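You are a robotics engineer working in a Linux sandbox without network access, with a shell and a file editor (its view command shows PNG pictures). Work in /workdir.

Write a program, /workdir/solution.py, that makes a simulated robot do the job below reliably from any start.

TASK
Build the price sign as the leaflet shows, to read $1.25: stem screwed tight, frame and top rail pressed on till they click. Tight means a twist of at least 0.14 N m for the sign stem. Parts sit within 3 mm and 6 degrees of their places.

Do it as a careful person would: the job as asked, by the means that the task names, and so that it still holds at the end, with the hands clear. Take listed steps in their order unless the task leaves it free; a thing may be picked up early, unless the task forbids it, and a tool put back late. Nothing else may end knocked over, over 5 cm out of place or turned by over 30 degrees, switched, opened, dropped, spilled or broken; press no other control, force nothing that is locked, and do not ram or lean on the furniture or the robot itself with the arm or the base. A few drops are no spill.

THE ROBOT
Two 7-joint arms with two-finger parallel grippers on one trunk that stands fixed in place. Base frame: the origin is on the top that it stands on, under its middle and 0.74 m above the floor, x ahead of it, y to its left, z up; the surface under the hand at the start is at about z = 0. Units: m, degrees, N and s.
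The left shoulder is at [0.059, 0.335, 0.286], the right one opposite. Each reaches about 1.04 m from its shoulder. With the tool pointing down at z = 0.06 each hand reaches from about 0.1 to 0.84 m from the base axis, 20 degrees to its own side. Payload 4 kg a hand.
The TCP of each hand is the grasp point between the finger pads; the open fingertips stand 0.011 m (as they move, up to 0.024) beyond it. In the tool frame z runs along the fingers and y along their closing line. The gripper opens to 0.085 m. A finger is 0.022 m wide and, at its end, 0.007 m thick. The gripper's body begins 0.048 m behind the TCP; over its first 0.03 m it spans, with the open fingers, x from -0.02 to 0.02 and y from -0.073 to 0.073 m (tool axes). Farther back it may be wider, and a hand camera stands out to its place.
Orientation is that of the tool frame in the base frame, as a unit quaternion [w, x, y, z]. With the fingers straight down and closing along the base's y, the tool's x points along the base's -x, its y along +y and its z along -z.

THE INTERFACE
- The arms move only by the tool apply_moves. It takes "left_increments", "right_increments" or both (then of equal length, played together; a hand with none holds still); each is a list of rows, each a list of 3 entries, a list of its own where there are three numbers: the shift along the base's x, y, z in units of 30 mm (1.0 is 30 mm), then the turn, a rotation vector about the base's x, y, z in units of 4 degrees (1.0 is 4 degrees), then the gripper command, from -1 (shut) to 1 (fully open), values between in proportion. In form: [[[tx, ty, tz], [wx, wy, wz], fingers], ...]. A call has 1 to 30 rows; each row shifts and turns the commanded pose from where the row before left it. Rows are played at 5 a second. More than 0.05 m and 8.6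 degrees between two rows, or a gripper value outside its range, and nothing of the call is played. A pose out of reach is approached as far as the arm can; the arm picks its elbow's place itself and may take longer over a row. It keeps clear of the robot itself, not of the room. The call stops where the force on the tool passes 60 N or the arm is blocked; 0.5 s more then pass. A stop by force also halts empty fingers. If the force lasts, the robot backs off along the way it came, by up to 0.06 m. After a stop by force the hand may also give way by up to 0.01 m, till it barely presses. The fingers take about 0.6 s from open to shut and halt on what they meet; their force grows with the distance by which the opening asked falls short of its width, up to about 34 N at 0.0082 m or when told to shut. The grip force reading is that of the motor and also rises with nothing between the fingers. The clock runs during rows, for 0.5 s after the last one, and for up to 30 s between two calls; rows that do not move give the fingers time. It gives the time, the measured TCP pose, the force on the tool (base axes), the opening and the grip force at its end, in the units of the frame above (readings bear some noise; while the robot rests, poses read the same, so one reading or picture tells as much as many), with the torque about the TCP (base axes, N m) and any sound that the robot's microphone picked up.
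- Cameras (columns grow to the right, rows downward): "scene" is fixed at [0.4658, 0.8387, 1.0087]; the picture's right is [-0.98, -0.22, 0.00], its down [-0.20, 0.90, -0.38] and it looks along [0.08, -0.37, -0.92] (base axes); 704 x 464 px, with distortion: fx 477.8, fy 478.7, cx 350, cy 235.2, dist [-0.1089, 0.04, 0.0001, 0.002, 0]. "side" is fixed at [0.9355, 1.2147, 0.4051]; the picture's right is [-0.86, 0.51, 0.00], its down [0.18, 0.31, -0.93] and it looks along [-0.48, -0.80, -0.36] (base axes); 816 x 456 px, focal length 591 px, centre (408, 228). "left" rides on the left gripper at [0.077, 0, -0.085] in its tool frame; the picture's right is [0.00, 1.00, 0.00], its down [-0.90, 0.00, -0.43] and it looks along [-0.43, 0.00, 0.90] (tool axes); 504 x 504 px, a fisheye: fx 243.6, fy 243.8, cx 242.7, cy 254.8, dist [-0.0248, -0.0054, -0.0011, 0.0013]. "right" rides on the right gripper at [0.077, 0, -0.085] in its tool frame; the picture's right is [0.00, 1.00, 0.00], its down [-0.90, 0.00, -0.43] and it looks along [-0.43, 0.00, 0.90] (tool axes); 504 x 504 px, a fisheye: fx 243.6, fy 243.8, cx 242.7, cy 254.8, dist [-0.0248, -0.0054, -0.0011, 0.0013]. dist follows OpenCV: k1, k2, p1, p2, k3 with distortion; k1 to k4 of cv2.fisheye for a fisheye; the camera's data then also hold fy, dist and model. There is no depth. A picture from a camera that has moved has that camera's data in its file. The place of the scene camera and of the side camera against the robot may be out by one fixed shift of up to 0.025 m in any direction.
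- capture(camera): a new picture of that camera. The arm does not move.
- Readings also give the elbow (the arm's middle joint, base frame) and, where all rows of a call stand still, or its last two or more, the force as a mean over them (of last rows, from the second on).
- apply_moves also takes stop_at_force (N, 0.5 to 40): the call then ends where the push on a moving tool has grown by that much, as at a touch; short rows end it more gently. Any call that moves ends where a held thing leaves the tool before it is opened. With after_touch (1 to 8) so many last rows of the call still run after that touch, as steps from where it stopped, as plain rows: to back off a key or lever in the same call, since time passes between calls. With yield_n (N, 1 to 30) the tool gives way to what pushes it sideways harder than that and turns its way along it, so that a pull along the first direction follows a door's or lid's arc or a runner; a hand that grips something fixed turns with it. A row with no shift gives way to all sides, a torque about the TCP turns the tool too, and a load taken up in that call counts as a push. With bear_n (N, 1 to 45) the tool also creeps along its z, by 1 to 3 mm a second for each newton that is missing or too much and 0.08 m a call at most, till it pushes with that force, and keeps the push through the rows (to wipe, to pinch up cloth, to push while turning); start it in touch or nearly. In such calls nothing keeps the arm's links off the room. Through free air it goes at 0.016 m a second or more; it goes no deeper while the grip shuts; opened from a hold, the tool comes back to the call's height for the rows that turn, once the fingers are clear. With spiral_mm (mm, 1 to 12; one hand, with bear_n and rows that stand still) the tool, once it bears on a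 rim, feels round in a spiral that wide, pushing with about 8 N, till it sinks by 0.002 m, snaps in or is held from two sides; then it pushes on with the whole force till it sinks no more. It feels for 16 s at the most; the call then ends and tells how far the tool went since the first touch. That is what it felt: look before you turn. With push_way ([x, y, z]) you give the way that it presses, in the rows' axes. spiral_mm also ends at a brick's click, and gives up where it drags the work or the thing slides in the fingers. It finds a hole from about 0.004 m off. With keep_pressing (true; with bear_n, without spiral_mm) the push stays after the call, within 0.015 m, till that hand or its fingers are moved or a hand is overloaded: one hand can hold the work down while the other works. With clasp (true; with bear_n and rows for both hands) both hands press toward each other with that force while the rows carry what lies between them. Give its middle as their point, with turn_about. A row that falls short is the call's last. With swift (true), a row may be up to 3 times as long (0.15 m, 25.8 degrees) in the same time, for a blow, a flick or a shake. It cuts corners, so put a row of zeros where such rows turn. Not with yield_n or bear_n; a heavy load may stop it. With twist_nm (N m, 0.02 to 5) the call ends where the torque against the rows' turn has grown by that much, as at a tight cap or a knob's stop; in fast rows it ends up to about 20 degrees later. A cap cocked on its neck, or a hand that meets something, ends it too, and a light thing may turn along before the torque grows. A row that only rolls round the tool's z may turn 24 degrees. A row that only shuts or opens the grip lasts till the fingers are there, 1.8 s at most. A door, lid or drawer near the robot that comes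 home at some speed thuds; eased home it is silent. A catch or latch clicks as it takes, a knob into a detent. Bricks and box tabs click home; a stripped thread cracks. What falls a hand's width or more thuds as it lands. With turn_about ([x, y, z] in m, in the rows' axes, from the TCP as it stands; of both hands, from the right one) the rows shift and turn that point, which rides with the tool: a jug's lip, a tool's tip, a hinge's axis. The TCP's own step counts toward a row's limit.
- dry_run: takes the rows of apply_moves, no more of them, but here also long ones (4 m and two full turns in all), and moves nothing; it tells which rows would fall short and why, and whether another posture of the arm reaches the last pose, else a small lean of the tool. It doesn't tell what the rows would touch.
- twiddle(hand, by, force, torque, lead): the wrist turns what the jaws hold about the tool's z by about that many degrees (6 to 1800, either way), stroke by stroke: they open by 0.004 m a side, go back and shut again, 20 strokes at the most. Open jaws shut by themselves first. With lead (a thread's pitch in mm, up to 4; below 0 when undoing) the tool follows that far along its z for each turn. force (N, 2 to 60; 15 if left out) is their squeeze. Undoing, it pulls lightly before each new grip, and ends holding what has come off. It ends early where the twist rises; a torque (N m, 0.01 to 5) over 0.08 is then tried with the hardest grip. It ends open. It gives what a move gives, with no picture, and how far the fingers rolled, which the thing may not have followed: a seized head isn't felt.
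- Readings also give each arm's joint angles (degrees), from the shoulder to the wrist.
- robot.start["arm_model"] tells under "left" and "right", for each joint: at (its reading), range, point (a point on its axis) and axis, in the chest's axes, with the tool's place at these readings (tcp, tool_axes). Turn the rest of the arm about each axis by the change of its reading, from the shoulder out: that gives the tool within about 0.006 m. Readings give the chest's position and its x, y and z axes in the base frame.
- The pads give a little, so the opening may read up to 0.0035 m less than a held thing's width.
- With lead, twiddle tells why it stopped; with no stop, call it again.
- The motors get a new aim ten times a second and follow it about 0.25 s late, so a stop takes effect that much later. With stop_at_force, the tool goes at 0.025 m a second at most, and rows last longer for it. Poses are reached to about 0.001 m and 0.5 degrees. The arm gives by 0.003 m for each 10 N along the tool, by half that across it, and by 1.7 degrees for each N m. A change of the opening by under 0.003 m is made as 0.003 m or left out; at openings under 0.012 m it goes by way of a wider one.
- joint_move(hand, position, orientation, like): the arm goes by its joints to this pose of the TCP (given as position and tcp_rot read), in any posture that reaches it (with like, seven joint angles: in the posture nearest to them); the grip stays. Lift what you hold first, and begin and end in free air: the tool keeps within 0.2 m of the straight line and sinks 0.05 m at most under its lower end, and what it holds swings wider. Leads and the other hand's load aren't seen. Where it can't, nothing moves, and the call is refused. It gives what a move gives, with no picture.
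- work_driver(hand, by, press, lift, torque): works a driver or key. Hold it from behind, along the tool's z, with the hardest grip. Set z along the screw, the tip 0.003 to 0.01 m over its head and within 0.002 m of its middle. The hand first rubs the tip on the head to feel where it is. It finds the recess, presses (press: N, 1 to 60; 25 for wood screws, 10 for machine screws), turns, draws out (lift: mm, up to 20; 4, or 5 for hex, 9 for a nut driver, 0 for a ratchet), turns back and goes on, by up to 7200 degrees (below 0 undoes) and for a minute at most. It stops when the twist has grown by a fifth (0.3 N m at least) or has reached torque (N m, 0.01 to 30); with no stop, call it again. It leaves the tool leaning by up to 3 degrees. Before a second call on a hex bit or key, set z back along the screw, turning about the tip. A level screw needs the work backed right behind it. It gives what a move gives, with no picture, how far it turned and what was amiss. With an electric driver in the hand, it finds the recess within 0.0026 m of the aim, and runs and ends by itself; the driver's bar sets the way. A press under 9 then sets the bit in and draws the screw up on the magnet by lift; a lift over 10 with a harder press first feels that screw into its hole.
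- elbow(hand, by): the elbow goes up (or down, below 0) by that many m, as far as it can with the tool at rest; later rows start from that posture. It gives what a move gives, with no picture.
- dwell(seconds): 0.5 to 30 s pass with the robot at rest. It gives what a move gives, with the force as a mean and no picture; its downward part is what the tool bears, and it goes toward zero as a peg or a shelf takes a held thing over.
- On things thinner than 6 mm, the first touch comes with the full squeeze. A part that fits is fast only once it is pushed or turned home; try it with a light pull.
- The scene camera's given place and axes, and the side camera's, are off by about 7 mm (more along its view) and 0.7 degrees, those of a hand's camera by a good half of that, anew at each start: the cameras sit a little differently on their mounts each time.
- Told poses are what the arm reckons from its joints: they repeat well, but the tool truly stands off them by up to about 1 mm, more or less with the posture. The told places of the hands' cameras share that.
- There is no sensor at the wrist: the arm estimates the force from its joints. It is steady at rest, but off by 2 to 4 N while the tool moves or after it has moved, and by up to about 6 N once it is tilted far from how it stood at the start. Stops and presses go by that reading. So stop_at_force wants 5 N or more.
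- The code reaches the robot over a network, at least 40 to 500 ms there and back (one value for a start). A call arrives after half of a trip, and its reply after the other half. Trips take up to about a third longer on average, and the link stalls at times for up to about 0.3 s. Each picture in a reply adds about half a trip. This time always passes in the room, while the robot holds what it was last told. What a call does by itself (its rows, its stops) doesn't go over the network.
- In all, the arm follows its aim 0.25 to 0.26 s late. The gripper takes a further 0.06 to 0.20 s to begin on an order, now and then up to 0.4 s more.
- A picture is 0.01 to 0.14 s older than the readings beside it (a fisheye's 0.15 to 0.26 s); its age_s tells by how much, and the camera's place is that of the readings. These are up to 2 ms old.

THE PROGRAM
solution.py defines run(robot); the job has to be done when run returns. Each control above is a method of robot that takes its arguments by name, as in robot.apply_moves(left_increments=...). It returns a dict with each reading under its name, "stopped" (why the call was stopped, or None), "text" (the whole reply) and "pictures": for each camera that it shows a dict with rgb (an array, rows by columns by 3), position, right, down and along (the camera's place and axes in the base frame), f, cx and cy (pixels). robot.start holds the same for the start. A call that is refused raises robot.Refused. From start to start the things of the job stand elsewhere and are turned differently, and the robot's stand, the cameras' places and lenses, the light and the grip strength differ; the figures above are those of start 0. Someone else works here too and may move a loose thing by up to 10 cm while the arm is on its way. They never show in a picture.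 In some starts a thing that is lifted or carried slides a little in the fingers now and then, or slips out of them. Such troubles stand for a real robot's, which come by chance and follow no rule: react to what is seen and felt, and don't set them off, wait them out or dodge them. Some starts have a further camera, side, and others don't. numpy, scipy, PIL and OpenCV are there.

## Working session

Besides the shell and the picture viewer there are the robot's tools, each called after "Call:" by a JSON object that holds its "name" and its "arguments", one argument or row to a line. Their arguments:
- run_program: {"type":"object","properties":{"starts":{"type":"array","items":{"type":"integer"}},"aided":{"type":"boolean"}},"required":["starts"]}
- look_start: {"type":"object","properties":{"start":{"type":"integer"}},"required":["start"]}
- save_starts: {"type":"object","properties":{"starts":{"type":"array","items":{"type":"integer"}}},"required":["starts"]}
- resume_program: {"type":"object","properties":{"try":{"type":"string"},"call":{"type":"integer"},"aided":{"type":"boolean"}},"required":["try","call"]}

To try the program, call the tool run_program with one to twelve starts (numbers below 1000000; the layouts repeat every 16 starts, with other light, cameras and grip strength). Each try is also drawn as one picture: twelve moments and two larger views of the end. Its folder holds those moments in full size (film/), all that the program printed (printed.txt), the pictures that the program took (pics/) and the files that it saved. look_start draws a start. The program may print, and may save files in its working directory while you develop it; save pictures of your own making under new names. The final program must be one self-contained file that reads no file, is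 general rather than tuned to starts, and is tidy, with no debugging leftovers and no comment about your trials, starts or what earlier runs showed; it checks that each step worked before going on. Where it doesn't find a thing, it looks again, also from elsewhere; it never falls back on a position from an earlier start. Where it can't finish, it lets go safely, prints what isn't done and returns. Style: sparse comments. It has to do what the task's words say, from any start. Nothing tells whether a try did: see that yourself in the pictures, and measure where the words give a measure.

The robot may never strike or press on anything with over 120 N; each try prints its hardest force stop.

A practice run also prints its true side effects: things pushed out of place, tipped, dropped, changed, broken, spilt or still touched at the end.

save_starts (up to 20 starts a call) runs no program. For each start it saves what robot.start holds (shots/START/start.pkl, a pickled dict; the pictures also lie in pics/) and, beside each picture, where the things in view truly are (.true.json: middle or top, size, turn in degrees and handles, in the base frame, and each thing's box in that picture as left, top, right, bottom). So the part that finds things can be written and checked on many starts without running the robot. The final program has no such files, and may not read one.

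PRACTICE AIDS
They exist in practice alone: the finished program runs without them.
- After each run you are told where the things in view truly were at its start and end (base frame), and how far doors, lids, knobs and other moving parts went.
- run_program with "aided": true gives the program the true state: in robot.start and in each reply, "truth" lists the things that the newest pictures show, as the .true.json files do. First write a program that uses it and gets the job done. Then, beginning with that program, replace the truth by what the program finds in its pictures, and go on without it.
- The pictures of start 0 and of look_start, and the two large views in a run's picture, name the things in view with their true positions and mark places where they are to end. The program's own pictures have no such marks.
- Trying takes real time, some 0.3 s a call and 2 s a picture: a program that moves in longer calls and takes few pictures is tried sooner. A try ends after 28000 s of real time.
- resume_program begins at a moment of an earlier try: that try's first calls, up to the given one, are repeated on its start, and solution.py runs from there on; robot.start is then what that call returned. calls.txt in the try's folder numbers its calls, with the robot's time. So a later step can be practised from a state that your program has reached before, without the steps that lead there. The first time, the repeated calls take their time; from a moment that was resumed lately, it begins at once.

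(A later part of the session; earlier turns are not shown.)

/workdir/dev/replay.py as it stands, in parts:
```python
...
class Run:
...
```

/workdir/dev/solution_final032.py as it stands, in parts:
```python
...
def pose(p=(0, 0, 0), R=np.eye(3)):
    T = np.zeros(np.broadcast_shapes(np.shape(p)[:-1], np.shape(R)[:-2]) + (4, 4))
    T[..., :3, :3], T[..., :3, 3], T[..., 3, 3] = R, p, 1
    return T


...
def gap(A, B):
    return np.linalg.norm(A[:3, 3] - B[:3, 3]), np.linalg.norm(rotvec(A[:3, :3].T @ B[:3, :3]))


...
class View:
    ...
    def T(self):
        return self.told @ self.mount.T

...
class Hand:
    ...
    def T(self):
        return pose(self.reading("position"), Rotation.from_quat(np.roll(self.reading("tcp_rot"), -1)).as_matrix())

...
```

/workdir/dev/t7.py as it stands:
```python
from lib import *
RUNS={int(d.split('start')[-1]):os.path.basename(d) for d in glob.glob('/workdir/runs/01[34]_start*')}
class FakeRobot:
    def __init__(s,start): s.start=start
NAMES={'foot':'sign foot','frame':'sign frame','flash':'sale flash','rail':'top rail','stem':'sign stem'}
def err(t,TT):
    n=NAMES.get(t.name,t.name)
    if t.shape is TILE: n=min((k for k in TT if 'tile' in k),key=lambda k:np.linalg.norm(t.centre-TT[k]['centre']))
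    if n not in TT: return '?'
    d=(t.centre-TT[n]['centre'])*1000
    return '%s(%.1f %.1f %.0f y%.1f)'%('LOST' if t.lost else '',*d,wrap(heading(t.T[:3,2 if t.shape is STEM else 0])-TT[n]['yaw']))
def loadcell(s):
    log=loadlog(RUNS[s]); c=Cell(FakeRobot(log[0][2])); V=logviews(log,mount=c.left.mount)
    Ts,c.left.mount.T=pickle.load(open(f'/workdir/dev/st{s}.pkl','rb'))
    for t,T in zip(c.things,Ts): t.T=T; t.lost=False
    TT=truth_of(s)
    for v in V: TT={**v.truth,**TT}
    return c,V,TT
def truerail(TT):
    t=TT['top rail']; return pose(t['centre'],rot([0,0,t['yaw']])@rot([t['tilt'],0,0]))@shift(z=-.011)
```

View /workdir/runs/032_start701/film.png

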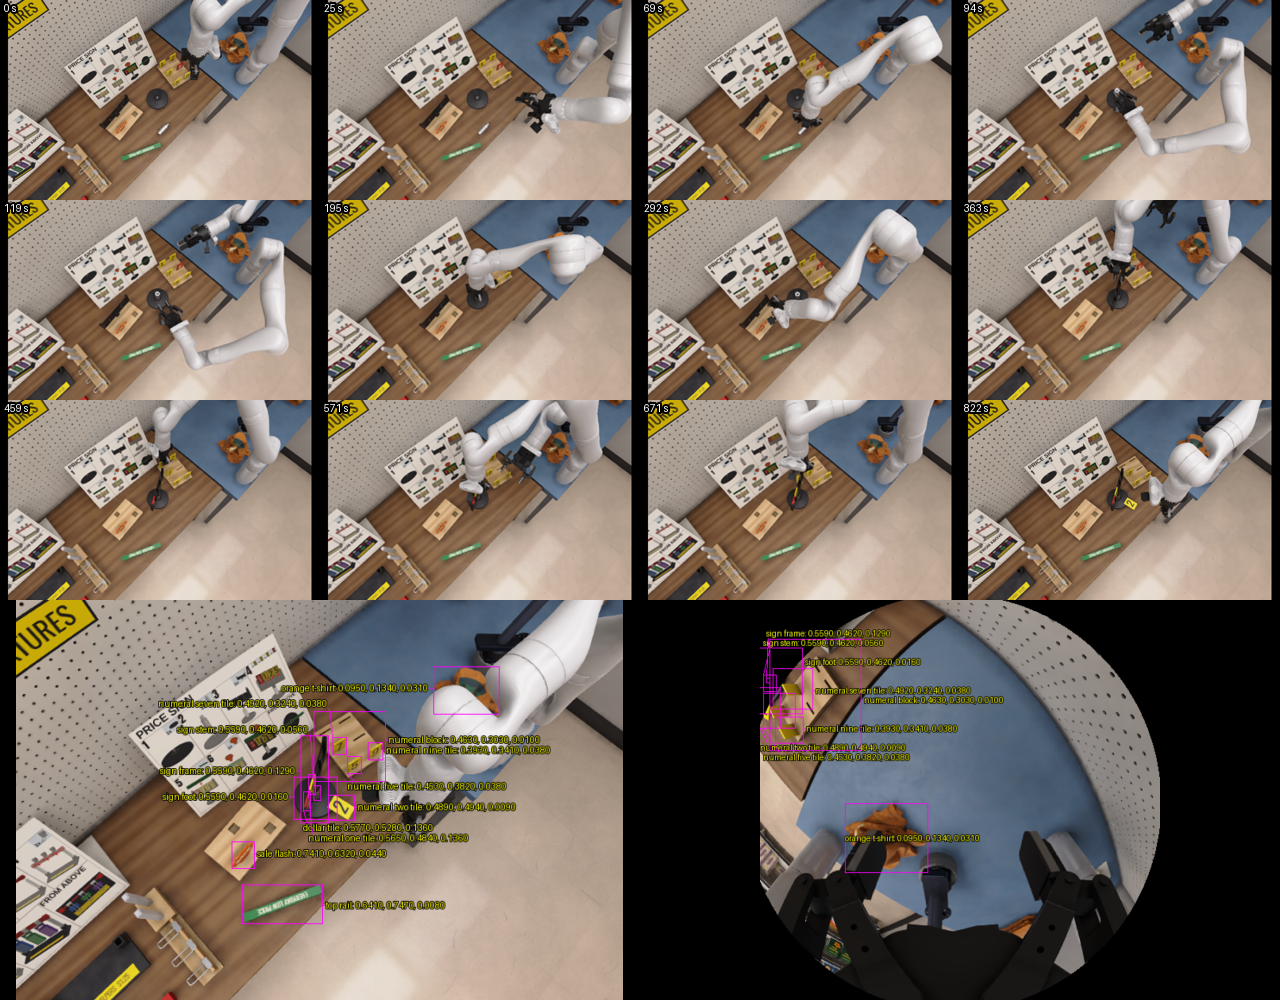

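```bash
cd /workdir; cat src/g_handling.py
```

```text
# ---------------------------------------------------------------- handling parts

LETTING_GO = 0.009
SPOTS = apply(BENCH, [(x, y, 0) for x in np.arange(-0.33, 0.2, 0.04) for y in np.arange(-0.17, 0.06, 0.04)])
MISSES = np.array([(0, 0, 0), (0, 1.3, 0), (1.5, 0, 0), (-1.5, 0, 0), (0, -1.3, 0)]) * MM
MEETINGS = np.array(list(itertools.product((0.36, 0.44, 0.52), (0.14, 0.26, 0.38), (0.2, 0.28))))


def cheapest(options, rough, extra):
    """The least cost and its option; the slow `extra` is worked out only while it can matter."""
    best, least = None, np.inf
    for k in np.argsort(rough)[:800]:
        if rough[k] + 0.1 >= least:
            break
        cost = rough[k] + extra(options[k])
        if cost < least:
            best, least = options[k], cost
    return least, best


def scattered(shape, attitudes, places, along=(1, 1, 1)):
    """Every attitude with the shape's middle at every place."""
    centres = attitudes[:, :3, :3] @ shape.centre + attitudes[:, :3, 3]
    return moved(attitudes, (places[:, None] - centres) * along).reshape(-1, 4, 4)


@functools.lru_cache(None)
def midair(shape):
    return scattered(shape, pose(R=Rotation.random(900, random_state=0).as_matrix()), MEETINGS)


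@functools.lru_cache(500)
def offering(hand, shape, grip):
    """For each pose of a part in midair: the hand's strain with that grip on it, and how far the tool points left."""
    T = midair(shape) @ grip.T
    return hand.reach(T).astype(np.float32), T[:, 1, 2].astype(np.float32)


@functools.lru_cache(None)
def apart(a, b):
    """Whether two hands can have these grips on one thing at a time."""
    return angle(a.T[:3, 2], b.T[:3, 2]) > 65 and all(
        gripper(a.T @ shift(z=-i), a.opening).clearance(gripper(b.T @ shift(z=-j), b.opening), 0.005) > 0.0025
        for i, j in ((0, 0), (0.025, 0), (0, 0.025)))


@functools.lru_cache(None)
def takes(shape, grip):
    """Whether the open fingers get into that grip without touching the part, and both pads then bear on it."""
    body, spots = Body(shape, np.eye(4)), np.mgrid[-10.5:11, 1:2, -25.5:0].reshape(3, -1).T
    pads = [apply(grip.T, spots * (MM, s * (grip.width / 2 - 1.5 * MM), MM) + UP * fingertip(grip.width)) for s in (-1, 1)]
    return (Body(swept_gripper(round(grip.opening, 3), HOVER), grip.T).clearance(body) > 0.5 * MM
            and all((np.min([s.distance(pad) for s in shape.solids], axis=0) < 0).sum() > 3 for pad in pads))


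class Handler(Cell):
    """Picks parts up, changes the grip on them and sets them in."""

    def crowding(self, T, opening, thing):
        """A cost for the want of room on the way to T along the fingers."""
        cost, body = 0.0, Body(swept_gripper(round(opening, 3), HOVER), T)
        for obstacle in [*SURROUNDINGS, *self.standing([thing])]:
            room = body.clearance(obstacle, 0.012)
            if room < -0.2 * MM:
                return np.inf
            cost += 0.6 * (1 - room / 0.012) ** 3
        return cost

    def picking(self, thing, grips, further=lambda grip: 0):
        """The cost of the best of these grips on a thing where it is, with any further cost, and that grip."""
        def extra(grip):
            cost = self.crowding(thing.T @ grip.T, grip.opening, thing)
            return cost + further(grip) if cost < np.inf and (grip.cost < 3 or takes(thing.shape, grip)) else np.inf

        costs = [g.cost + sum(g.width == m.width and angle(g.T[:3, 2], m.T[:3, 2]) < 35 for m in thing.missed) for g in grips]
        return cheapest(grips, self.left.reach(thing.T @ np.array([g.T for g in grips])) + costs, extra)

    def placing(self, thing, grip, seat, homes):
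        """The cost of setting a thing at the best of its homes on the seat with that grip, and that home."""
        if abs(apply(grip.T, UP * fingertip(grip.width))[0]) > 0.03:
            return np.inf, None
        places, costs = zip(*homes)
        return cheapest(places, self.left.reach(seat.T @ np.array(places) @ grip.T) + costs,
                        lambda home: self.crowding(seat.T @ home @ grip.T, grip.width + LETTING_GO, thing))

    def direct_grip(self, thing, seat, homes):
        """The cost of the best grip that both takes the thing from where it is and sets it in, and that grip."""
        grips = thing.kind.grips if thing.seat else [g for g in thing.kind.usual if g.cost < 1 or not thing.askew]
        return self.picking(thing, grips, lambda grip: self.placing(thing, grip, seat, homes)[0])

    def laying(self, thing, grip, onward=()):
        """The cost of laying a thing on the best free spot, where one of the onward grips can take it, and its pose."""
        def above_bench(rest, g):
            return gripper(rest @ g.T, g.opening).heights[0] > -1.5 * MM

        def extra(T):
            if min(Body(thing.shape, T).clearance(o) for o in self.standing([thing])) < 0.02 \
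                    or apply(inv(BENCH) @ T, thing.shape.corners)[:, 1].max() > 0.1:
                return np.inf
            return sum(self.crowding(moved(T, UP * 1.5 * MM) @ g.T, g.opening, thing) for g in [grip, *again[:1]])

        found = [(np.inf, None)]
        for rest in thing.kind.rests:
            again = sorted((g for g in onward if above_bench(rest, g)), key=onward.get) if onward else []
            if above_bench(rest, grip) and (again or not onward):
                poses = scattered(thing.shape, pose(R=rot(np.arange(0, 360, 15)[:, None] * UP)) @ rest, SPOTS, (1, 1, 0))
                rough = sum(self.left.reach(poses @ g.T) for g in [grip, *again[:1]])
                found.append(cheapest(poses, rough + np.linalg.norm(poses[:, :3, 3] - thing.T[:3, 3], axis=1), extra))
        return min(found, key=lambda f: f[0])

    def meeting_strain(self, thing, left, right):
        (a, a_leftward), (b, b_leftward) = offering(self.left, thing.shape, left), offering(self.right, thing.shape, right)
        return np.where(a_leftward < b_leftward - 0.8, a + b, np.inf)

    def meeting(self, thing, left, right):
        """The cost of the best pose of a thing in the air for both hands to have these grips on it, and that pose."""
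        return cheapest(midair(thing.shape), self.meeting_strain(thing, left, right) if apart(left, right) else [],
                        lambda T: np.inf if any(self.crowding(moved(T, -UP * 0.03) @ g.T, OPEN, thing) for g in (left, right)) else 0)

    def relay(self, thing, first, onward):
        """The right hand's best grip to take a thing from the left hand's and give it back for an onward one, or None."""
        ways = [(g, last) for g in thing.kind.usual if apart(first, g) for last in onward]
        strains = [sum(self.meeting_strain(thing, left, g).min() for left in (first, last)) for g, last in ways]

        def extra(k):
            g, last = ways[k]
            return self.meeting(thing, last, g)[0] + self.meeting(thing, first, g)[0] - strains[k] if apart(last, g) else np.inf

        k = cheapest(range(len(ways)), [g.cost + onward[last] + s for (g, last), s in zip(ways, strains)], extra)[1]
        return None if k is None else ways[k][0]

    def shut_on(self, hand, thing, grip):
        """Shuts the fingers on a thing, which they turn and shift till it lies flat between them."""
        hand.fingers(0)
        note("grip", thing, hand.width / MM, *difference(thing.T @ grip.T, hand.T))  #DEV
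        if not max(0.4 * grip.width, grip.width - 4.5 * MM) < hand.width < grip.width + 2.5 * MM:
            hand.fingers(grip.opening)
            hand.line(hand.aim @ shift(z=-HOVER))
            raise Trouble(f"the fingers missed the {thing.name}")
        hand.load, hand.grip, hand.sure = thing, grip, grip.cost < 1 or not thing.askew
        hand.hold = inv(nudged(grip.T, difference(thing.T @ grip.T, hand.T) * (1, 0, 1, 0, 1, 0)))

    def come_to(self, thing, grip):
        """Brings the open fingers round a thing, with a last look at it on the way."""
        hand = self.left
        hand.fingers(grip.opening)
        hand.travel(thing.T @ grip.T @ shift(z=-HOVER))
        self.follow(thing.root, [hand.look()])
        hand.line(thing.T @ grip.T @ shift(z=0.01 - HOVER))
        # the fingers sink as they close, and must not land on top of a flat thing
        deeper = 0.6 * (fingertip(grip.width) - fingertip(grip.opening)) * (thing.heights[1] < 6 * MM)
        goal = thing.T @ grip.T @ shift(z=0.5 * MM + deeper)
        if all(hand.feel(goal, 10) > 3 * MM + deeper for _ in range(2)):
            hand.line(hand.aim @ shift(z=-0.05))
            raise Trouble(f"something is in the way of the fingers at the {thing.name}")

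    def pick(self, thing, grip):
        """Grips a thing and lifts it: straight up, or else sideways out from under what overhangs it."""
        hand = self.left
        thing.missed += [grip] * (not thing.seat)
        self.come_to(thing, grip)
        thing.haunts = [thing.T]
        self.shut_on(hand, thing, grip)
        thing.seat, thing.askew, thing.missed, thing.refusals, self.clicked = None, False, [], 0, False
        start, obstacles = hand.aim, self.obstacles(hand)

        def room(by):
            return np.array([min(body.clearance(o) for body in hand.bodies(moved(start, by))) for o in obstacles])

        def scraping(way):
            steps = [*np.linspace(0 * UP, way[0], 3)[1:], *np.linspace(way[0], way[1], 6)[1:]]
            headroom = min(room(way[1] + UP * h).min() for h in (0, 0.04, 0.08))
            return sum(300 * np.maximum(0, least - room(by)).sum() for by in steps) + 40 * max(0, 0.015 - headroom)

        least = np.minimum(room(0 * UP), 0.004) - 0.001
        ways = [(UP * 0.02, UP * 0.065)] + [(UP * h, UP * h + 0.08 * aside) for h in (0.02, 0.007) for aside in
                                            [-start[:3, 2]] + [direction(a, 15) for a in range(0, 360, 30)]]
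        rough = [0.6 * (k > 0) + np.minimum(hand.strain(moved(start, way[1])) / 5, 5) for k, way in enumerate(ways)]
        way = cheapest(ways, rough, scraping)[1]
        note("lift", thing, *way[1] / MM)  #DEV
        hand.line(moved(start, way[0]), 0.004)
        hand.line(moved(start, way[1]))

    def drag(self, thing):
        """Draws a thing that can't be gripped to a freer spot, with the fingertips on top of it."""
        hand, others, centre = self.left, self.standing([thing]), thing.centre

        def tightness(way):
            passing = min(Body(thing.shape, moved(thing.T, k * way + UP * MM)).clearance(o)
                          for k in (0.15, 0.3, 0.5, 0.75, 1) for o in others)
            room = min(o.distance(centre + way + UP * np.c_[[0, 0.05, 0.1]], 0.1) for o in others)
            return 300 * max(0, -passing) + 40 * (0.1 - room) + 100 * max(0, apply(inv(BENCH), centre + way)[1] - 0.07)

        ways = [d * direction(a) for a in range(0, 360, 15) for d in (0.03, 0.055, 0.08)]
        ways = sorted(((tightness(way), way) for way in ways), key=lambda w: w[0])[:12]
        rays = unit([(x, y, -0.5) for x in (0, -0.011, 0.011) for y in (0, -0.011, 0.011)])
        spots = [centre + UP * 0.5 + ray * far for ray, far in zip(rays, thing.entry(centre + UP * 0.5, rays)) if far < 1]
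        leans = [(0, 0), (25, 0), (0, 25), (0, -25), (0, 45), (0, -45), (0, 60), (0, -60), (40, 0)]
        options = [(pose(spot, axes(-UP, direction(a)) @ rot([x, y, 0]))
                    @ shift(-0.011 * np.sign(-y), -0.008 * np.sign(x), -fingertip(0)),
                    np.hypot(x, y) / 60 + 30 * np.linalg.norm((spot - centre)[:2]))
                   for spot in spots for a in range(0, 360, 30) for x, y in leans]

        def drawing(T):
            if self.crowding(T, 0, thing) == np.inf:
                return np.inf, None
            return cheapest([way for _, way in ways], [cost + hand.reach(moved(T, way)) for cost, way in ways],
                            lambda way: sum(self.crowding(moved(T, k * way), 0, thing) for k in (0.25, 0.5, 0.75, 1)) / 2)

        T = cheapest([T for T, _ in options], [cost + hand.reach(T) + ways[0][0] for T, cost in options],
                     lambda T: drawing(T)[0] - ways[0][0])[1]
        if T is None:
            raise Trouble(f"the {thing.name} can't be got at where it is")
        way = drawing(T)[1]
        note("drag", thing, *way / MM, *T[:3, 2])  #DEV
        hand.fingers(0)
        hand.travel(T @ shift(z=-HOVER))
        hand.line(moved(T, UP * 0.006))
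        hand.feel(moved(T, -UP * 0.006), 6)
        hand.press(7, between(hand.aim, moved(hand.aim, way), 0.005))
        hand.line(moved(hand.aim, UP * 0.006))
        hand.line(hand.aim @ shift(z=-HOVER))
        thing.T, thing.fallen = moved(thing.T, way), True

    def lay(self, T):
        """Lays the left hand's load on the bench."""
        hand, thing = self.left, self.left.load
        hand.travel(moved(T, UP * 0.05) @ inv(hand.hold))
        hand.feel(moved(T, -UP * 2 * MM) @ inv(hand.hold))
        self.release(hand)
        thing.T = T

    def meet(self, thing, guest, grip):
        """Brings the other hand before the held thing, ready for that grip, and returns its view of it."""
        host = self.other(guest)
        T = self.meeting(thing, *[grip if hand is guest else host.grip for hand in self.hands])[1]
        if T is None:
            raise Trouble(f"the hands can't meet at the {thing.name}")
        guest.fingers(grip.opening)
        if np.linalg.norm(guest.aim[:3, 3] - host.aim[:3, 3]) < 0.2:
            guest.travel(guest.waiting)
        host.travel(T @ host.grip.T)
        guest.travel(T @ grip.T @ shift(z=-HOVER))
        view = guest.look()
        free = Free([thing], (2, 0.5, 3, 0.3, 3, 0.3), host.T @ shift(z=0.012))
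        matched = share(fit([thing], [view], [free], (), (12, 8, 5, 3, 2))[thing])
        note("meet", thing, matched, *free.value)  #DEV
        if matched < 0.4:
            free.set(0)
        return view

    def show(self, thing):
        """Shows the faces of the held thing to the right hand's camera till it is read."""
        hand = self.left
        facing = [Grip(pose(thing.shape.centre + s * Y * 0.1, axes(-s * Y, x)) @ turn(y=25) @ shift(-0.04), 0, OPEN, 0)
                  for s in (1, -1) for x in (X, -X, UP, -UP)]
        for side in sorted((facing[:4], facing[4:]), key=lambda side: side[0].T[:3, 2] @ hand.grip.T[:3, 2]):
            grip = cheapest(side, np.zeros(4), lambda g: self.meeting(thing, hand.grip, g)[0])[1]
            view, before = self.meet(thing, self.right, grip) if grip else hand.look(), thing.T
            self.read(thing, [view])
            change = inv(before) @ thing.T
            hand.hold, hand.grip = hand.hold @ change, hand.grip.at(inv(change) @ hand.grip.T)
            if thing.way_known:
                return
        self.put_down(hand)

    def hand_over(self, thing, taker, grip):
        giver = self.other(taker)
        self.meet(thing, taker, grip)
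        goal = thing.T @ grip.T
        taker.line(goal @ shift(z=0.02 - HOVER))
        if taker.feel(goal, 10) > 3 * MM:
            taker.line(taker.aim @ shift(z=-0.05))
            raise Trouble(f"the {taker.name} hand can't get at the {thing.name}")
        self.shut_on(taker, thing, grip)
        giver.load = None
        giver.fingers(giver.grip.opening)
        giver.line(giver.aim @ shift(z=-HOVER))

    def take(self, thing, seat, homes, may_lay):
        """Picks a thing up; where no grip from there will set it in, it is first brought somewhere handier."""
        grip = thing.way_known and self.direct_grip(thing, seat, homes)[1]
        if grip:
            return self.pick(thing, grip)
        onward, grips, options = self.setting_grips(thing, seat, homes), list(thing.kind.grips), []
        while len(options) < 8 and (grip := self.picking(thing, grips)[1]):
            options.append(grip)
            grips.remove(grip)
        for grip in options if may_lay and thing.way_known and onward else ():
            T = self.laying(thing, grip, onward)[1]
            if T is not None:
                self.pick(thing, grip)
                return self.lay(T)
        for grip in options:
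            if self.relay(thing, grip, onward):
                return self.pick(thing, grip)
        if options:
            self.pick(thing, options[0])
        elif thing.seat:
            raise Trouble(f"the {thing.name} can't be gripped where it is")
        else:
            self.drag(thing)

    def setting_grips(self, thing, seat, homes):
        return {g: cost for g in thing.kind.usual if (cost := g.cost + self.placing(thing, g, seat, homes)[0]) < np.inf}

    def settle(self, thing, seat, homes):
        """Whether a thing has come to rest in one of its homes, as a fallen one may."""
        for home, _ in homes:
            x, y, z, *tilt, yaw = difference(seat.T @ home, thing.T)
            if thing.way_known and not thing.missed and np.hypot(x, y) < 3 and -7 < z < 3 and np.hypot(*tilt) < 6 and abs(yaw) < 8:
                thing.set_in(seat, home @ turn(z=yaw))
        return thing.seat is seat

    def install(self, thing, seat, homes, **lowering):
        """Brings a thing from wherever it is to one of its homes on the seat, by as many changes of grip as it takes."""
        for turns in range(12):
            if thing.seat is seat:
                return
            if not self.holder(thing):
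                self.inspect(thing)
                if not self.settle(thing, seat, homes):
                    self.take(thing, seat, homes, turns < 2)
            elif self.right.load:
                onward = self.setting_grips(thing, seat, homes)
                grip = cheapest(list(onward), list(onward.values()), lambda g: self.meeting(thing, g, self.right.grip)[0])[1]
                if grip:
                    self.hand_over(thing, self.left, grip)
                else:
                    self.put_down(self.right)
            elif not thing.way_known:
                self.show(thing)
            elif self.left.sure and (home := self.placing(thing, self.left.grip, seat, homes)[1]) is not None:
                self.park()
                self.lower(seat, home, **lowering)
            elif thing.refusals < 2 and (grip := self.relay(thing, self.left.grip, self.setting_grips(thing, seat, homes))):
                self.hand_over(thing, self.right, grip)
            else:
                self.put_down(self.left)
        raise Trouble(f"no grip on the {thing.name} will set it in")

    def park(self):
        if gap(self.right.aim, self.right.waiting)[0] > 0.01 and not self.right.load:
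            self.right.travel(self.right.waiting)
            if self.right.reading("joint angles")[2] < 25:  # from there the elbow would drift toward the wall
                self.right.unwind()

    def lower(self, seat, home, rim, enough, spiral=None, post=0):
        """Lowers the load, which meets the seat at the height `rim`, till it is within `enough` of its home, and lets go.

        With a post on one side along the seat's x, the load keeps clear of its top and then slides down along it.
        """
        hand, thing, entry, toward = self.left, self.left.load, rim - home[2, 3], post * MM * X

        def over(height, aside=0):
            return seat.T @ pose(UP * height + aside) @ home @ inv(hand.hold)

        def height():
            return (inv(seat.T) @ thing.T - home)[2, 3]

        def sight():
            side, own = self.right.look() if witness else self.watch_load(), hand.look()
            self.follow(seat.root, [own], side and self.right)
            self.check_hold(own, side, seat)
            return side and self.right

        if seat.lost:
            raise Trouble(f"the {seat.name} is not to be seen")
        thing.haunts[1:], top = [seat.T @ home], max(t.heights[1] for t in self.group(seat.root))
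        clear, witness = max(top + 0.008 - Body(thing.shape, seat.T @ home).heights[0], entry + 0.025), None
        hand.travel(over(clear + 0.018, -4 * toward))
        for miss in MISSES[:3 if spiral else None]:
            witness = sight()
            slid, turned = gap(inv(hand.hold), hand.grip.T)
            if slid > 5 * MM or turned > 5:
                hand.grip = hand.grip.at(inv(hand.hold))
                return
            hand.line(over(clear, -4 * toward))
            if hand.feel(over(entry + 0.015, -4 * toward)) < 3 * MM:
                witness = sight()
                hand.line(over(entry + 0.009, miss), gain=0.7)
                hand.line(over(entry + 0.004, miss + toward), gain=0.7)
                note("aim", thing, *difference(seat.T @ shift(z=entry + 0.004) @ home, thing.T))  #DEV
                hand.feel(over(-2 * MM, miss / 2), 6, over(max(entry - 0.006, 0), miss + toward))
                note("felt", thing, *difference(seat.T @ home, thing.T))  #DEV
                if height() > enough and spiral:
                    hand.press(8, spiral_mm=spiral)
                    note("spiralled", thing, *difference(seat.T @ home, thing.T))  #DEV
                if height() < enough:
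                    self.follow(seat.root, [hand.look()], witness)
                    thing.set_in(seat, home)
                    self.release(hand)
                    return self.park()
            hand.line(moved(hand.aim, UP * (clear - height())), 0.006)
        hand.sure, thing.refusals = False, thing.refusals + 1
        raise Trouble(f"the {thing.name} does not go in")

    def release(self, hand):
        hand.load = None
        hand.fingers(hand.grip.width + LETTING_GO)
        hand.line(hand.aim @ shift(z=-0.03), 0.008)
        hand.line(hand.aim @ shift(z=-0.03))

    def put_down(self, hand):
        """Gets rid of the load on a free spot, as gently as the grip allows."""
        thing = hand.load
        T = self.laying(thing, hand.grip)[1] if hand is self.left else None
        if T is not None:
            return self.lay(T)
        attitudes = pose(R=rot(np.arange(0, 360, 15)[:, None] * UP)) @ thing.T
        poses = scattered(thing.shape, attitudes, SPOTS + UP * 0.1) @ inv(hand.hold)
        T = cheapest(poses, hand.reach(poses), lambda T: 100 * (0.03 - min(
            body.clearance(o) for body in hand.bodies(moved(T, -UP * hand.lowest(T))) for o in self.standing())))[1]
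        if T is not None:
            hand.travel(T)
        hand.feel(moved(hand.aim, -UP * hand.lowest(hand.aim)))
        self.release(hand)
        thing.fallen = thing.askew = True

    def recover(self, look):
        """Draws the hands back and, if need be, finds out afresh where everything is."""
        for hand in self.hands:
            hand.unload()
            if hand.clearance(hand.aim) < 0.005 and hand.load:
                hand.feel(moved(hand.aim, UP * 0.06), 15)
            elif hand.clearance(hand.aim) < 0.005:
                hand.fingers(max(hand.opening, hand.width + LETTING_GO * (hand.width > 0.002)))
                hand.feel(hand.aim @ shift(z=-0.04), 15)
        self.park()
        if any(thing.lost for thing in self.things[1:]) or (look and not any(hand.load for hand in self.hands)):
            self.survey()
```

```bash
cd /workdir; sed -n 195,256p runs/032_start701/calls.txt | awk '{printf "%s %s %s | ", $1,$2,substr($4,1,7)}'; echo; ls runs/032_start701/pics | grep png | tail -22 | tr '\n' ' '; cat dev/build.py; cat dev/replay.py; ls dev/*.py | tr '\n' ' '; cat dev/recorder.py 2>/dev/null
```

```text
195 511.4 apply_m | 196 511.4 capture | 197 516.1 apply_m | 198 516.2 capture | 199 520.9 apply_m | 200 522.9 apply_m | 201 522.9 capture | 202 524.1 apply_m | 203 527.7 apply_m | 204 528.8 apply_m | 205 530.8 apply_m | 206 532.4 apply_m | 207 536.9 apply_m | 208 539.0 apply_m | 209 541.6 apply_m | 210 543.4 apply_m | 211 544.3 apply_m | 212 544.4 capture | 213 544.5 capture | 214 547.2 apply_m | 215 549.0 apply_m | 216 550.8 apply_m | 217 551.8 apply_m | 218 553.0 apply_m | 219 555.1 apply_m | 220 557.2 apply_m | 221 559.0 apply_m | 222 560.0 apply_m | 223 560.0 capture | 224 560.1 capture | 225 562.1 apply_m | 226 564.2 apply_m | 227 564.3 capture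 | 228 564.3 capture | 229 566.1 apply_m | 230 567.0 apply_m | 231 571.0 apply_m | 232 571.7 apply_m | 233 571.8 capture | 234 572.9 apply_m | 235 574.4 apply_m | 236 575.8 apply_m | 237 577.6 apply_m | 238 579.3 apply_m | 239 581.1 apply_m | 240 582.0 apply_m | 241 586.7 apply_m | 242 586.7 capture | 243 590.7 apply_m | 244 590.7 capture | 245 591.9 apply_m | 246 596.5 apply_m | 247 596.5 capture | 248 597.6 apply_m | 249 601.1 apply_m | 250 602.3 apply_m | 251 604.3 apply_m | 252 605.8 apply_m | 253 610.6 apply_m | 254 612.9 apply_m | 255 615.3 apply_m | 256 617.0 apply_m | 
197_left.png 200_left.png 209_left.png 211_left.png 213_left.png 215_left.png 218_left.png 221_left.png 225_left.png 228_left.png 230_left.png 233_left.png 245_right.png 246_left.png 256_right.png 257_left.png 260_right.png 261_left.png 267_left.png 276_left.png 278_left.png 281_left.png import sys, glob, re
dev = 'final' not in sys.argv
extra = [a for a in sys.argv[1:] if a.endswith('.py')]
s = ''.join(open(f).read() for f in sorted(glob.glob('/workdir/src/*.py')))
if dev: s += ''.join('\n\n'+open(f).read() for f in extra) + open('/workdir/dev/rec.py').read()
else: s = ''.join(l for l in s.splitlines(True) if not l.rstrip().endswith('#DEV'))
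compile(s, 'solution.py', 'exec'); open('/workdir/solution.py', 'w').write(s); print(len(s.splitlines()), 'lines')
from t7 import *
import lib
exec(open('/workdir/dev/rec.py').read().split('def snapshot')[1].split('def run(robot)')[0].join(['def snapshot','']))
class Run:
    def __init__(s,run):
        s.log=loadlog(run); s.states=pickle.load(open(glob.glob(f'/workdir/runs/{run}')[0]+'/states.pkl','rb'))
    def at(s,k,before=False):
        """job as it stood after it had digested call k (or before the call), and that call's view"""
        j=Assembly(FakeRobot(s.log[0][2])); restore(j,s.states[k-before])
        for n,kw,r in s.log[:k+1]:
            if isinstance(r,dict): j.reply.update(r)
        r=s.log[k][2]; v=None
        for h in j.hands:
            if isinstance(r,dict) and h.name in r['pictures']:
                v=View(r['pictures'][h.name],h.width,h.mount); v.truth={t['name']:t for t in r.get('truth',[])}
                o=j.other(h); v.hiders=[gripper(o.T,o.width),*h.bodies(h.T)[1:]]
        return j,v
    def pic(s,k,what,fov=70,size=(500,500),before=False,**kw):
        j,v=s.at(k,before); t=next(t for t in j.things if t.name==what); B=[b for b in j.standing() if b.root is t.root]+[t]*bool(j.holder(t))
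        if j.holder(t): v.hiders=v.hiders[:1]
        return zoomv(v,t.centre,fov,size,bodies=B,blockers=j.standing(),up=-v.T[:3,1],**kw)
    def calls(s,a,b,h='left'):
        for k in range(a,b+1):
            n,kw,r=s.log[k]
            print(k,n,{x:(len(y) if 'incr' in x else y) for x,y in kw.items()},*([r] if isinstance(r,str) else [r.get(h+'_'+x,'') for x in('position','force','width')]+[(r.get('stopped') or '')[:70],r.get('heard','')]))
dev/base.py dev/build.py dev/drop.py dev/drops.py dev/e1.py dev/e2.py dev/e3.py dev/e4.py dev/e5.py dev/e6.py dev/e7.py dev/e8.py dev/ed.py dev/ends.py dev/fix1.py dev/fix2.py dev/fix3.py dev/fix4.py dev/fix5.py dev/fix6.py dev/fix7.py dev/fix8.py dev/fix9.py dev/lib.py dev/mock.py dev/mont.py dev/rec.py dev/replay.py dev/solution_dev024.py dev/solution_final025.py dev/solution_final028.py dev/solution_final032.py dev/t1.py dev/t10.py dev/t11.py dev/t12.py dev/t13.py dev/t14.py dev/t15.py dev/t16.py dev/t17.py dev/t18.py dev/t19.py dev/t2.py dev/t20.py dev/t21.py dev/t22.py dev/t23.py dev/t24.py dev/t25.py dev/t26.py dev/t27.py dev/t28.py dev/t29.py dev/t3.py dev/t30.py dev/t31.py dev/t32.py dev/t33.py dev/t34.py dev/t35.py dev/t36.py dev/t37.py dev/t38.py dev/t39.py dev/t4.py dev/t40.py dev/t41.py dev/t42.py dev/t43.py dev/t44.py dev/t45.py dev/t46.py dev/t47.py dev/t48.py dev/t49.py dev/t5.py dev/t50.py dev/t51.py dev/t52.py dev/t53.py dev/t54.py dev/t6.py dev/t7.py dev/t8.py dev/t9.py dev/ta.py dev/view.py 
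```

```bash
cd /workdir; cat dev/rec.py; python dev/build.py
```

```text
def wrap(a):
    return (a + 180) % 360 - 180




NAMES = {'foot': 'sign foot', 'frame': 'sign frame', 'flash': 'sale flash', 'rail': 'top rail', 'stem': 'sign stem', 'tile $': 'dollar tile',
         'tile 1.': 'numeral one tile', 'tile 2': 'numeral two tile', 'tile 5': 'numeral five tile', 'tile 7': 'numeral seven tile', 'tile 9': 'numeral nine tile'}
LOG, TRUTH, STATES = [], {}, {}
def note(what, thing, *values):
    t = TRUTH.get(NAMES.get(thing.name, thing.name)); e = ''
    if t and what not in ('candidate', 'twiddle', 'twist', 'aim', 'felt', 'spiralled', 'press', 'touch', 'grip', 'hold'):
        e = ' ERR %.1f %.1f %.1f y%.1f' % (*(thing.centre - t['centre']) * 1000, (heading(thing.T[:3, 2 if thing.shape is STEM else 0]) - t['yaw'] + 90) % 180 - 90)
    line = '#%d %s %s: %s%s' % (len(LOG) - 1, what, thing.name, ' '.join('%.2f' % v if isinstance(v, float) else str(v) for v in values), e)
    open('notes.txt', 'a').write(line + '\n')

_run, _init = run, Cell.__init__
def _remember(self, robot):
    global JOB
    JOB = self; _init(self, robot)
Cell.__init__ = _remember
def snapshot():
    ix = lambda t: JOB.things.index(t) if t else None
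    return dict(things=[{**{k: v for k, v in vars(t).items() if k not in ('shape', 'kind', 'seat', 'missed')}, 'seat': ix(t.seat)} for t in JOB.things],
                hands=[dict(mount=h.mount.T, gain=h.mount.gain, aim=h.aim, opening=h.opening, tare=h.tare, sure=h.sure, hold=h.hold, load=ix(h.load), grip=vars(h.grip) if h.grip else None) for h in JOB.hands],
                job={k: (v.copy() if isinstance(v, (set, list)) else v) for k, v in vars(JOB).items() if k in ('surveys', 'clicked')})
def restore(job, s):
    for t, d in zip(job.things, s['things']):
        vars(t).update(d); t.seat = None if d['seat'] is None else job.things[d['seat']]
    for h, d in zip(job.hands, s['hands']):
        h.mount.T, h.mount.gain, h.aim, h.opening, h.tare, h.hold = d['mount'], d['gain'], d['aim'], d['opening'], d['tare'], d['hold']
        h.sure = d.get('sure', True); h.load = None if d['load'] is None else job.things[d['load']]; h.grip = Grip(**d['grip']) if d['grip'] else None
    vars(job).update(s['job'])
def run(robot):
    import pickle, traceback, time
    def slim(r):
        if 'truth' in r and r['pictures']: TRUTH.clear(); TRUTH.update({t['name']: t for t in r['truth']})
        return {**r, "pictures": {c: {k: v for k, v in p.items() if k != "rgb"} for c, p in r["pictures"].items()}}
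    class Proxy:
        start, Refused = robot.start, robot.Refused
        def __getattr__(self, name):
            def f(**kw):
                STATES[len(LOG) - 1] = snapshot()
                try:
                    r = getattr(robot, name)(**kw)
                except robot.Refused as e:
                    LOG.append((name, kw, str(e))); raise
                LOG.append((name, kw, slim(r))); return r
            return f
    LOG.append(("start", {}, slim(robot.start)))
    t0 = time.time()
    try:
        _run(Proxy())
    except Exception:
        print(traceback.format_exc()[-900:])
    finally:
        STATES[len(LOG) - 1] = snapshot()
        pickle.dump(LOG, open("log.pkl", "wb")); pickle.dump(STATES, open("states.pkl", "wb"))
        print("REAL %.0f s, CPU %.0f s, SIM %.0f s" % (time.time() - t0, time.process_time(), JOB.reply['t']))
2020 lines
```

Call:
{"name": "run_program", "arguments": {
  "starts": [701,702],
  "aided": true
}}

```text
start 701: the program ran to its end; ended at 833 s after 384 calls; force stops 0; side effects: none; picture: runs/033_start701/film.png
truly, at the start (base frame, m): sign foot middle [0.561, 0.463, 0.016], turned 50.0 degrees; sale flash middle [0.741, 0.632, 0.044], turned -128.0 degrees; dollar tile middle [0.434, 0.282, 0.038], turned -145.0 degrees; numeral one tile middle [0.533, 0.265, 0.038], turned -145.0 degrees; numeral two tile middle [0.473, 0.224, 0.038], turned -145.0 degrees; numeral five tile middle [0.453, 0.381, 0.038], turned -145.0 degrees; sign stem middle [0.528, 0.63, 0.012], turned -134.0 degrees; sign frame middle [0.776, 0.555, 0.059], turned -128.0 degrees; top rail middle [0.641, 0.747, 0.008], turned -159.0 degrees; numeral nine tile middle [0.394, 0.34, 0.038], turned -145.0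 degrees; numeral seven tile middle [0.493, 0.323, 0.038], turned -145.0 degrees; numeral block middle [0.463, 0.302, 0.01], turned -145.0 degrees; orange t-shirt middle [0.089, 0.135, 0.035], its own corners (two of the hem, then the upper outer ends) [[0.007, 0.193, 0.002], [0.052, 0.114, 0.001], [0.088, 0.036, 0.001], [0.12, 0.222, 0.001]], the middle of its top edge [0.185, 0.094, 0.01], 22% lying open; leaflet middle [0.782, 0.308, 0.133], turned -138.0 degrees
truly, at the end (base frame, m): sign foot middle [0.56, 0.463, 0.016], turned 48.0 degrees; sale flash middle [0.561, 0.463, 0.22], turned -105.0 degrees; dollar tile middle [0.577, 0.528, 0.136], turned -105.0 degrees; numeral one tile middle [0.566, 0.484, 0.136], turned -105.0 degrees; numeral two tile middle [0.555, 0.442, 0.136], turned -105.0 degrees; numeral five tile middle [0.542, 0.397, 0.136], turned -105.0 degrees; sign stem middle [0.56, 0.463, 0.056], turned 110.0 degrees; sign frame middle [0.56, 0.463, 0.129], turned -105.0 degrees; top rail middle [0.56, 0.463, 0.185], turned -105.0 degrees; numeral nine tile middle [0.393, 0.34, 0.038], turned -145.0 degrees; orange t-shirt middle [0.089, 0.135, 0.035], its own corners (two of the hem, then the upper outer ends) [[0.007, 0.193, 0.002], [0.052, 0.114, 0.001], [0.088, 0.036, 0.001], [0.12, 0.222, 0.001]], the middle of its top edge [0.185, 0.094, 0.01], 22% lying open; numeral seven tile middle [0.492, 0.324, 0.038], turned -145.0 degrees; numeral block middle [0.463, 0.303, 0.01], turned -145.0 degrees
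The sign is built.
REAL 1276 s, CPU 81 s, SIM 833 s

start 702: the program ran to its end; ended at 921 s after 370 calls; force stops 0; side effects: none; picture: runs/033_start702/film.png
truly, at the start (base frame, m): sign foot middle [0.615, 0.427, 0.016], turned -62.0 degrees; sale flash middle [0.718, 0.699, 0.044], turned -133.0 degrees; dollar tile middle [0.424, 0.335, 0.038], turned -132.0 degrees; numeral one tile middle [0.524, 0.341, 0.038], turned -132.0 degrees; numeral two tile middle [0.476, 0.288, 0.038], turned -132.0 degrees; numeral five tile middle [0.421, 0.435, 0.038], turned -132.0 degrees; sign stem middle [0.514, 0.504, 0.012], turned -25.0 degrees; sign frame middle [0.746, 0.619, 0.059], turned -133.0 degrees; top rail middle [0.592, 0.709, 0.008], turned -157.0 degrees; numeral seven tile middle [0.473, 0.388, 0.038], turned -132.0 degrees; numeral nine tile middle [0.372, 0.382, 0.038], turned -132.0 degrees; numeral block middle [0.448, 0.361, 0.01], turned -132.0 degrees; fitting block middle [0.716, 0.646, 0.01], turned -133.0 degrees; orange t-shirt middle [0.089, 0.135, 0.035], its own corners (two of the hem, then the upper outer ends) [[0.007, 0.193, 0.002], [0.052, 0.114, 0.001], [0.088, 0.036, 0.001], [0.12, 0.222, 0.001]], the middle of its top edge [0.185, 0.094, 0.01], 22% lying open; leaflet middle [0.698, 0.231, 0.133], turned -135.0 degrees
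truly, at the end (base frame, m): sign foot middle [0.615, 0.427, 0.016], turned -63.0 degrees; sale flash middle [0.615, 0.427, 0.22], turned -135.0 degrees; dollar tile middle [0.663, 0.473, 0.136], turned -136.0 degrees; numeral one tile middle [0.631, 0.442, 0.136], turned -136.0 degrees; numeral two tile middle [0.599, 0.411, 0.136], turned -136.0 degrees; numeral five tile middle [0.566, 0.379, 0.136], turned -136.0 degrees; sign stem middle [0.615, 0.427, 0.056], turned 111.0 degrees; sign frame middle [0.615, 0.427, 0.129], turned -136.0 degrees; top rail middle [0.615, 0.427, 0.185], turned 44.0 degrees; numeral nine tile middle [0.374, 0.38, 0.038], turned -132.0 degrees; numeral seven tile middle [0.474, 0.387, 0.038], turned -132.0 degrees; orange t-shirt middle [0.089, 0.135, 0.035], its own corners (two of the hem, then the upper outer ends) [[0.007, 0.193, 0.002], [0.052, 0.114, 0.001], [0.088, 0.036, 0.001], [0.12, 0.222, 0.001]], the middle of its top edge [0.185, 0.094, 0.01], 22% lying open; numeral block middle [0.45, 0.36, 0.01], turned -132.0 degrees; fitting block middle [0.716, 0.646, 0.01], turned -133.0 degrees
Trouble: the tile 5 does not sit as it should
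The sign is built.
REAL 1357 s, CPU 86 s, SIM 921 s
```

```bash
cd /workdir/dev; cat > t55.py <<'EOF'
from replay import *
R=Run(sys.argv[1]); h=sys.argv[2]
for k,(n,kw,r) in enumerate(R.log):
    if int(sys.argv[3])<=k<=int(sys.argv[4]) and (h+'_increments' in kw or kw.get('hand')==h):
        if isinstance(r,str): print(k,r); continue
        a=R.states[k-1]['hands'][h=='right']['aim']; T=pose(r[h+'_position'],Rotation.from_quat(np.roll(r[h+'_tcp_rot'],-1)).as_matrix())
        print(k,n[:5],len(kw.get(h+'_increments',[])),'%.0f'%r['t'],np.round(T[:3,3],2),np.round(T[:3,2],1),'off %.0f %.0f'%(gap(a,T)[0]*1000,gap(a,T)[1]),np.round(r[h+'_joint angles']).astype(int),np.round(r[h+'_elbow'],2),(r['stopped'] or '')[:40])
EOF
OMP_NUM_THREADS=1 python t55.py 033_start701 right 120 270 | cut -c1-150
cat > ../solution.py <<'EOF'
def run(robot):
    s = robot.start
    print(s["text"][:1500])
EOF
```

```text
135 apply 6 384 [0.36 0.07 0.29] [ 0.3  0.2 -0.9] off 1 0 [ 76  15  23  96   2  50 -20] [ 0.09 -0.22  0.69] 
136 apply 6 386 [0.42 0.18 0.28] [ 0.5  0.4 -0.8] off 1 0 [81 25 25 96 17 26 -5] [ 0.1  -0.15  0.66] 
137 apply 6 388 [0.49 0.3  0.27] [ 0.7  0.5 -0.5] off 1 0 [93 46 46 89 36  3 -3] [ 0.05 -0.03  0.58] 
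138 apply 6 390 [0.53 0.37 0.26] [ 0.8  0.5 -0.3] off 1 0 [98 68 68 78 35 -6 -2] [0.02 0.06 0.44] 
152 apply 6 408 [0.47 0.26 0.27] [ 0.7  0.5 -0.6] off 1 0 [89 37 38 92 32 10 -4] [ 0.07 -0.07  0.62] 
153 apply 6 410 [0.4  0.15 0.28] [ 0.5  0.3 -0.8] off 1 0 [78 21 22 96 11 33 -9] [ 0.1  -0.18  0.68] 
154 apply 6 411 [0.34 0.03 0.29] [ 0.2  0.1 -1. ] off 0 1 [ 75  13  24  97  -1  58 -28] [ 0.09 -0.24  0.69] 
155 apply 6 413 [ 0.3  -0.04  0.3 ] [ 0. -0. -1.] off 1 1 [ 73  10  27  97  -5  73 -45] [ 0.09 -0.26  0.7 ] 
169 apply 6 443 [0.35 0.06 0.28] [ 0.2  0.1 -1. ] off 1 0 [ 72  16  22  94  -3  57 -11] [ 0.1  -0.22  0.69] 
170 apply 6 444 [0.4  0.15 0.27] [ 0.4  0.3 -0.9] off 1 0 [70 24 14 91  5 40 18] [ 0.12 -0.17  0.67] 
171 apply 6 446 [0.45 0.25 0.25] [ 0.5  0.4 -0.7] off 1 0 [70 34 12 86 22 24 39] [ 0.15 -0.11  0.64] 
172 apply 6 448 [0.5  0.33 0.23] [ 0.6  0.4 -0.7] off 1 0 [68 46 11 70 25 24 49] [ 0.18 -0.05  0.58] 
173 apply 2 449 [0.5  0.33 0.23] [ 0.6  0.4 -0.7] off 1 0 [68 46 11 71 25 24 49] [ 0.18 -0.05  0.58] 
187 apply 6 468 [0.45 0.25 0.25] [ 0.5  0.4 -0.7] off 2 0 [70 34 13 86 21 24 41] [ 0.15 -0.11  0.64] 
188 apply 6 469 [0.4  0.15 0.27] [ 0.4  0.3 -0.9] off 2 0 [69 23 14 91  5 40 19] [ 0.13 -0.18  0.67] 
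189 apply 6 471 [0.35 0.06 0.28] [ 0.2  0.2 -1. ] off 1 0 [ 72  16  22  95  -4  57 -10] [ 0.1  -0.22  0.69] 
190 apply 6 473 [ 0.3  -0.04  0.3 ] [ 0.  0. -1.] off 1 1 [ 74  10  28  98  -5  73 -45] [ 0.09 -0.26  0.7 ] 
191 apply 2 474 [ 0.3  -0.04  0.3 ] [ 0.  0. -1.] off 0 0 [ 74  10  28  97  -5  73 -45] [ 0.09 -0.26  0.7 ] 
205 apply 6 504 [0.35 0.05 0.29] [ 0.4  0.1 -0.9] off 1 0 [ 80  12  22 101  12  50 -33] [ 0.08 -0.24  0.7 ] 
206 apply 6 506 [0.39 0.14 0.28] [ 0.7  0.3 -0.7] off 1 0 [ 95  22  30 105  46  30 -37] [ 0.05 -0.17  0.67] 
207 apply 6 509 [0.43 0.24 0.28] [ 0.9  0.3 -0.3] off 1 0 [102  43  40 101  92  29 -59] [ 0.01 -0.04  0.59] 
208 apply 7 511 [0.47 0.3  0.25] [ 0.9  0.4 -0.3] off 1 0 [ 97  53  39  88  90  29 -53] [0.02 0.01 0.53] 
222 apply 6 530 [0.43 0.22 0.28] [ 0.8  0.3 -0.4] off 0 0 [101  39  38 102  87  28 -58] [ 0.01 -0.07  0.61] 
223 apply 6 532 [0.38 0.13 0.29] [ 0.6  0.3 -0.7] off 1 0 [ 88  19  21 104  44  34 -38] [ 0.07 -0.19  0.68] 
224 apply 6 533 [0.34 0.04 0.29] [ 0.3  0.1 -0.9] off 1 0 [ 74  11  17 100  10  54 -35] [ 0.09 -0.25  0.7 ] 
225 apply 7 535 [ 0.3  -0.04  0.3 ] [ 0.  0. -1.] off 1 0 [ 67  10  21  97  -4  73 -46] [ 0.1  -0.26  0.7 ] 
226 joint 0 536 [ 0.3  -0.04  0.3 ] [ 0. -0. -1.] off 0 0 [ 77  11  32  97  -6  74 -43] [ 0.08 -0.25  0.7 ] 
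242 apply 6 572 [0.34 0.04 0.29] [ 0.2  0.1 -1. ] off 1 0 [ 78  14  24  97   2  58 -18] [ 0.09 -0.23  0.69] 
243 apply 6 574 [0.37 0.11 0.27] [ 0.4  0.2 -0.9] off 0 0 [81 20 21 96 15 44  4] [ 0.09 -0.18  0.68] 
244 apply 6 576 [0.41 0.19 0.26] [ 0.6  0.2 -0.7] off 1 0 [84 29 21 93 35 34 19] [ 0.09 -0.12  0.65] 
245 apply 6 577 [0.45 0.26 0.24] [ 0.7  0.3 -0.7] off 1 0 [81 40 19 81 40 33 26] [ 0.11 -0.06  0.6 ] 
246 apply 2 578 [0.45 0.26 0.24] [ 0.7  0.3 -0.7] off 0 0 [81 40 19 82 40 33 26] [ 0.11 -0.06  0.61] 
261 apply 6 597 [0.41 0.19 0.26] [ 0.6  0.2 -0.7] off 0 0 [85 29 23 93 35 34 19] [ 0.08 -0.12  0.65] 
262 apply 6 599 [0.37 0.11 0.27] [ 0.4  0.2 -0.9] off 0 0 [80 20 21 96 15 44  4] [ 0.09 -0.19  0.68] 
263 apply 6 601 [0.34 0.04 0.29] [ 0.2  0.1 -1. ] off 1 0 [ 78  14  25  97   2  58 -17] [ 0.09 -0.23  0.69] 
264 apply 6 602 [ 0.3  -0.04  0.3 ] [-0.  0. -1.] off 0 0 [ 75  11  30  97  -6  74 -44] [ 0.09 -0.25  0.7 ] 
265 apply 2 603 [ 0.3  -0.04  0.3 ] [-0. -0. -1.] off 0 0 [ 75  11  30  97  -6  74 -44] [ 0.09 -0.25  0.7 ] 
```

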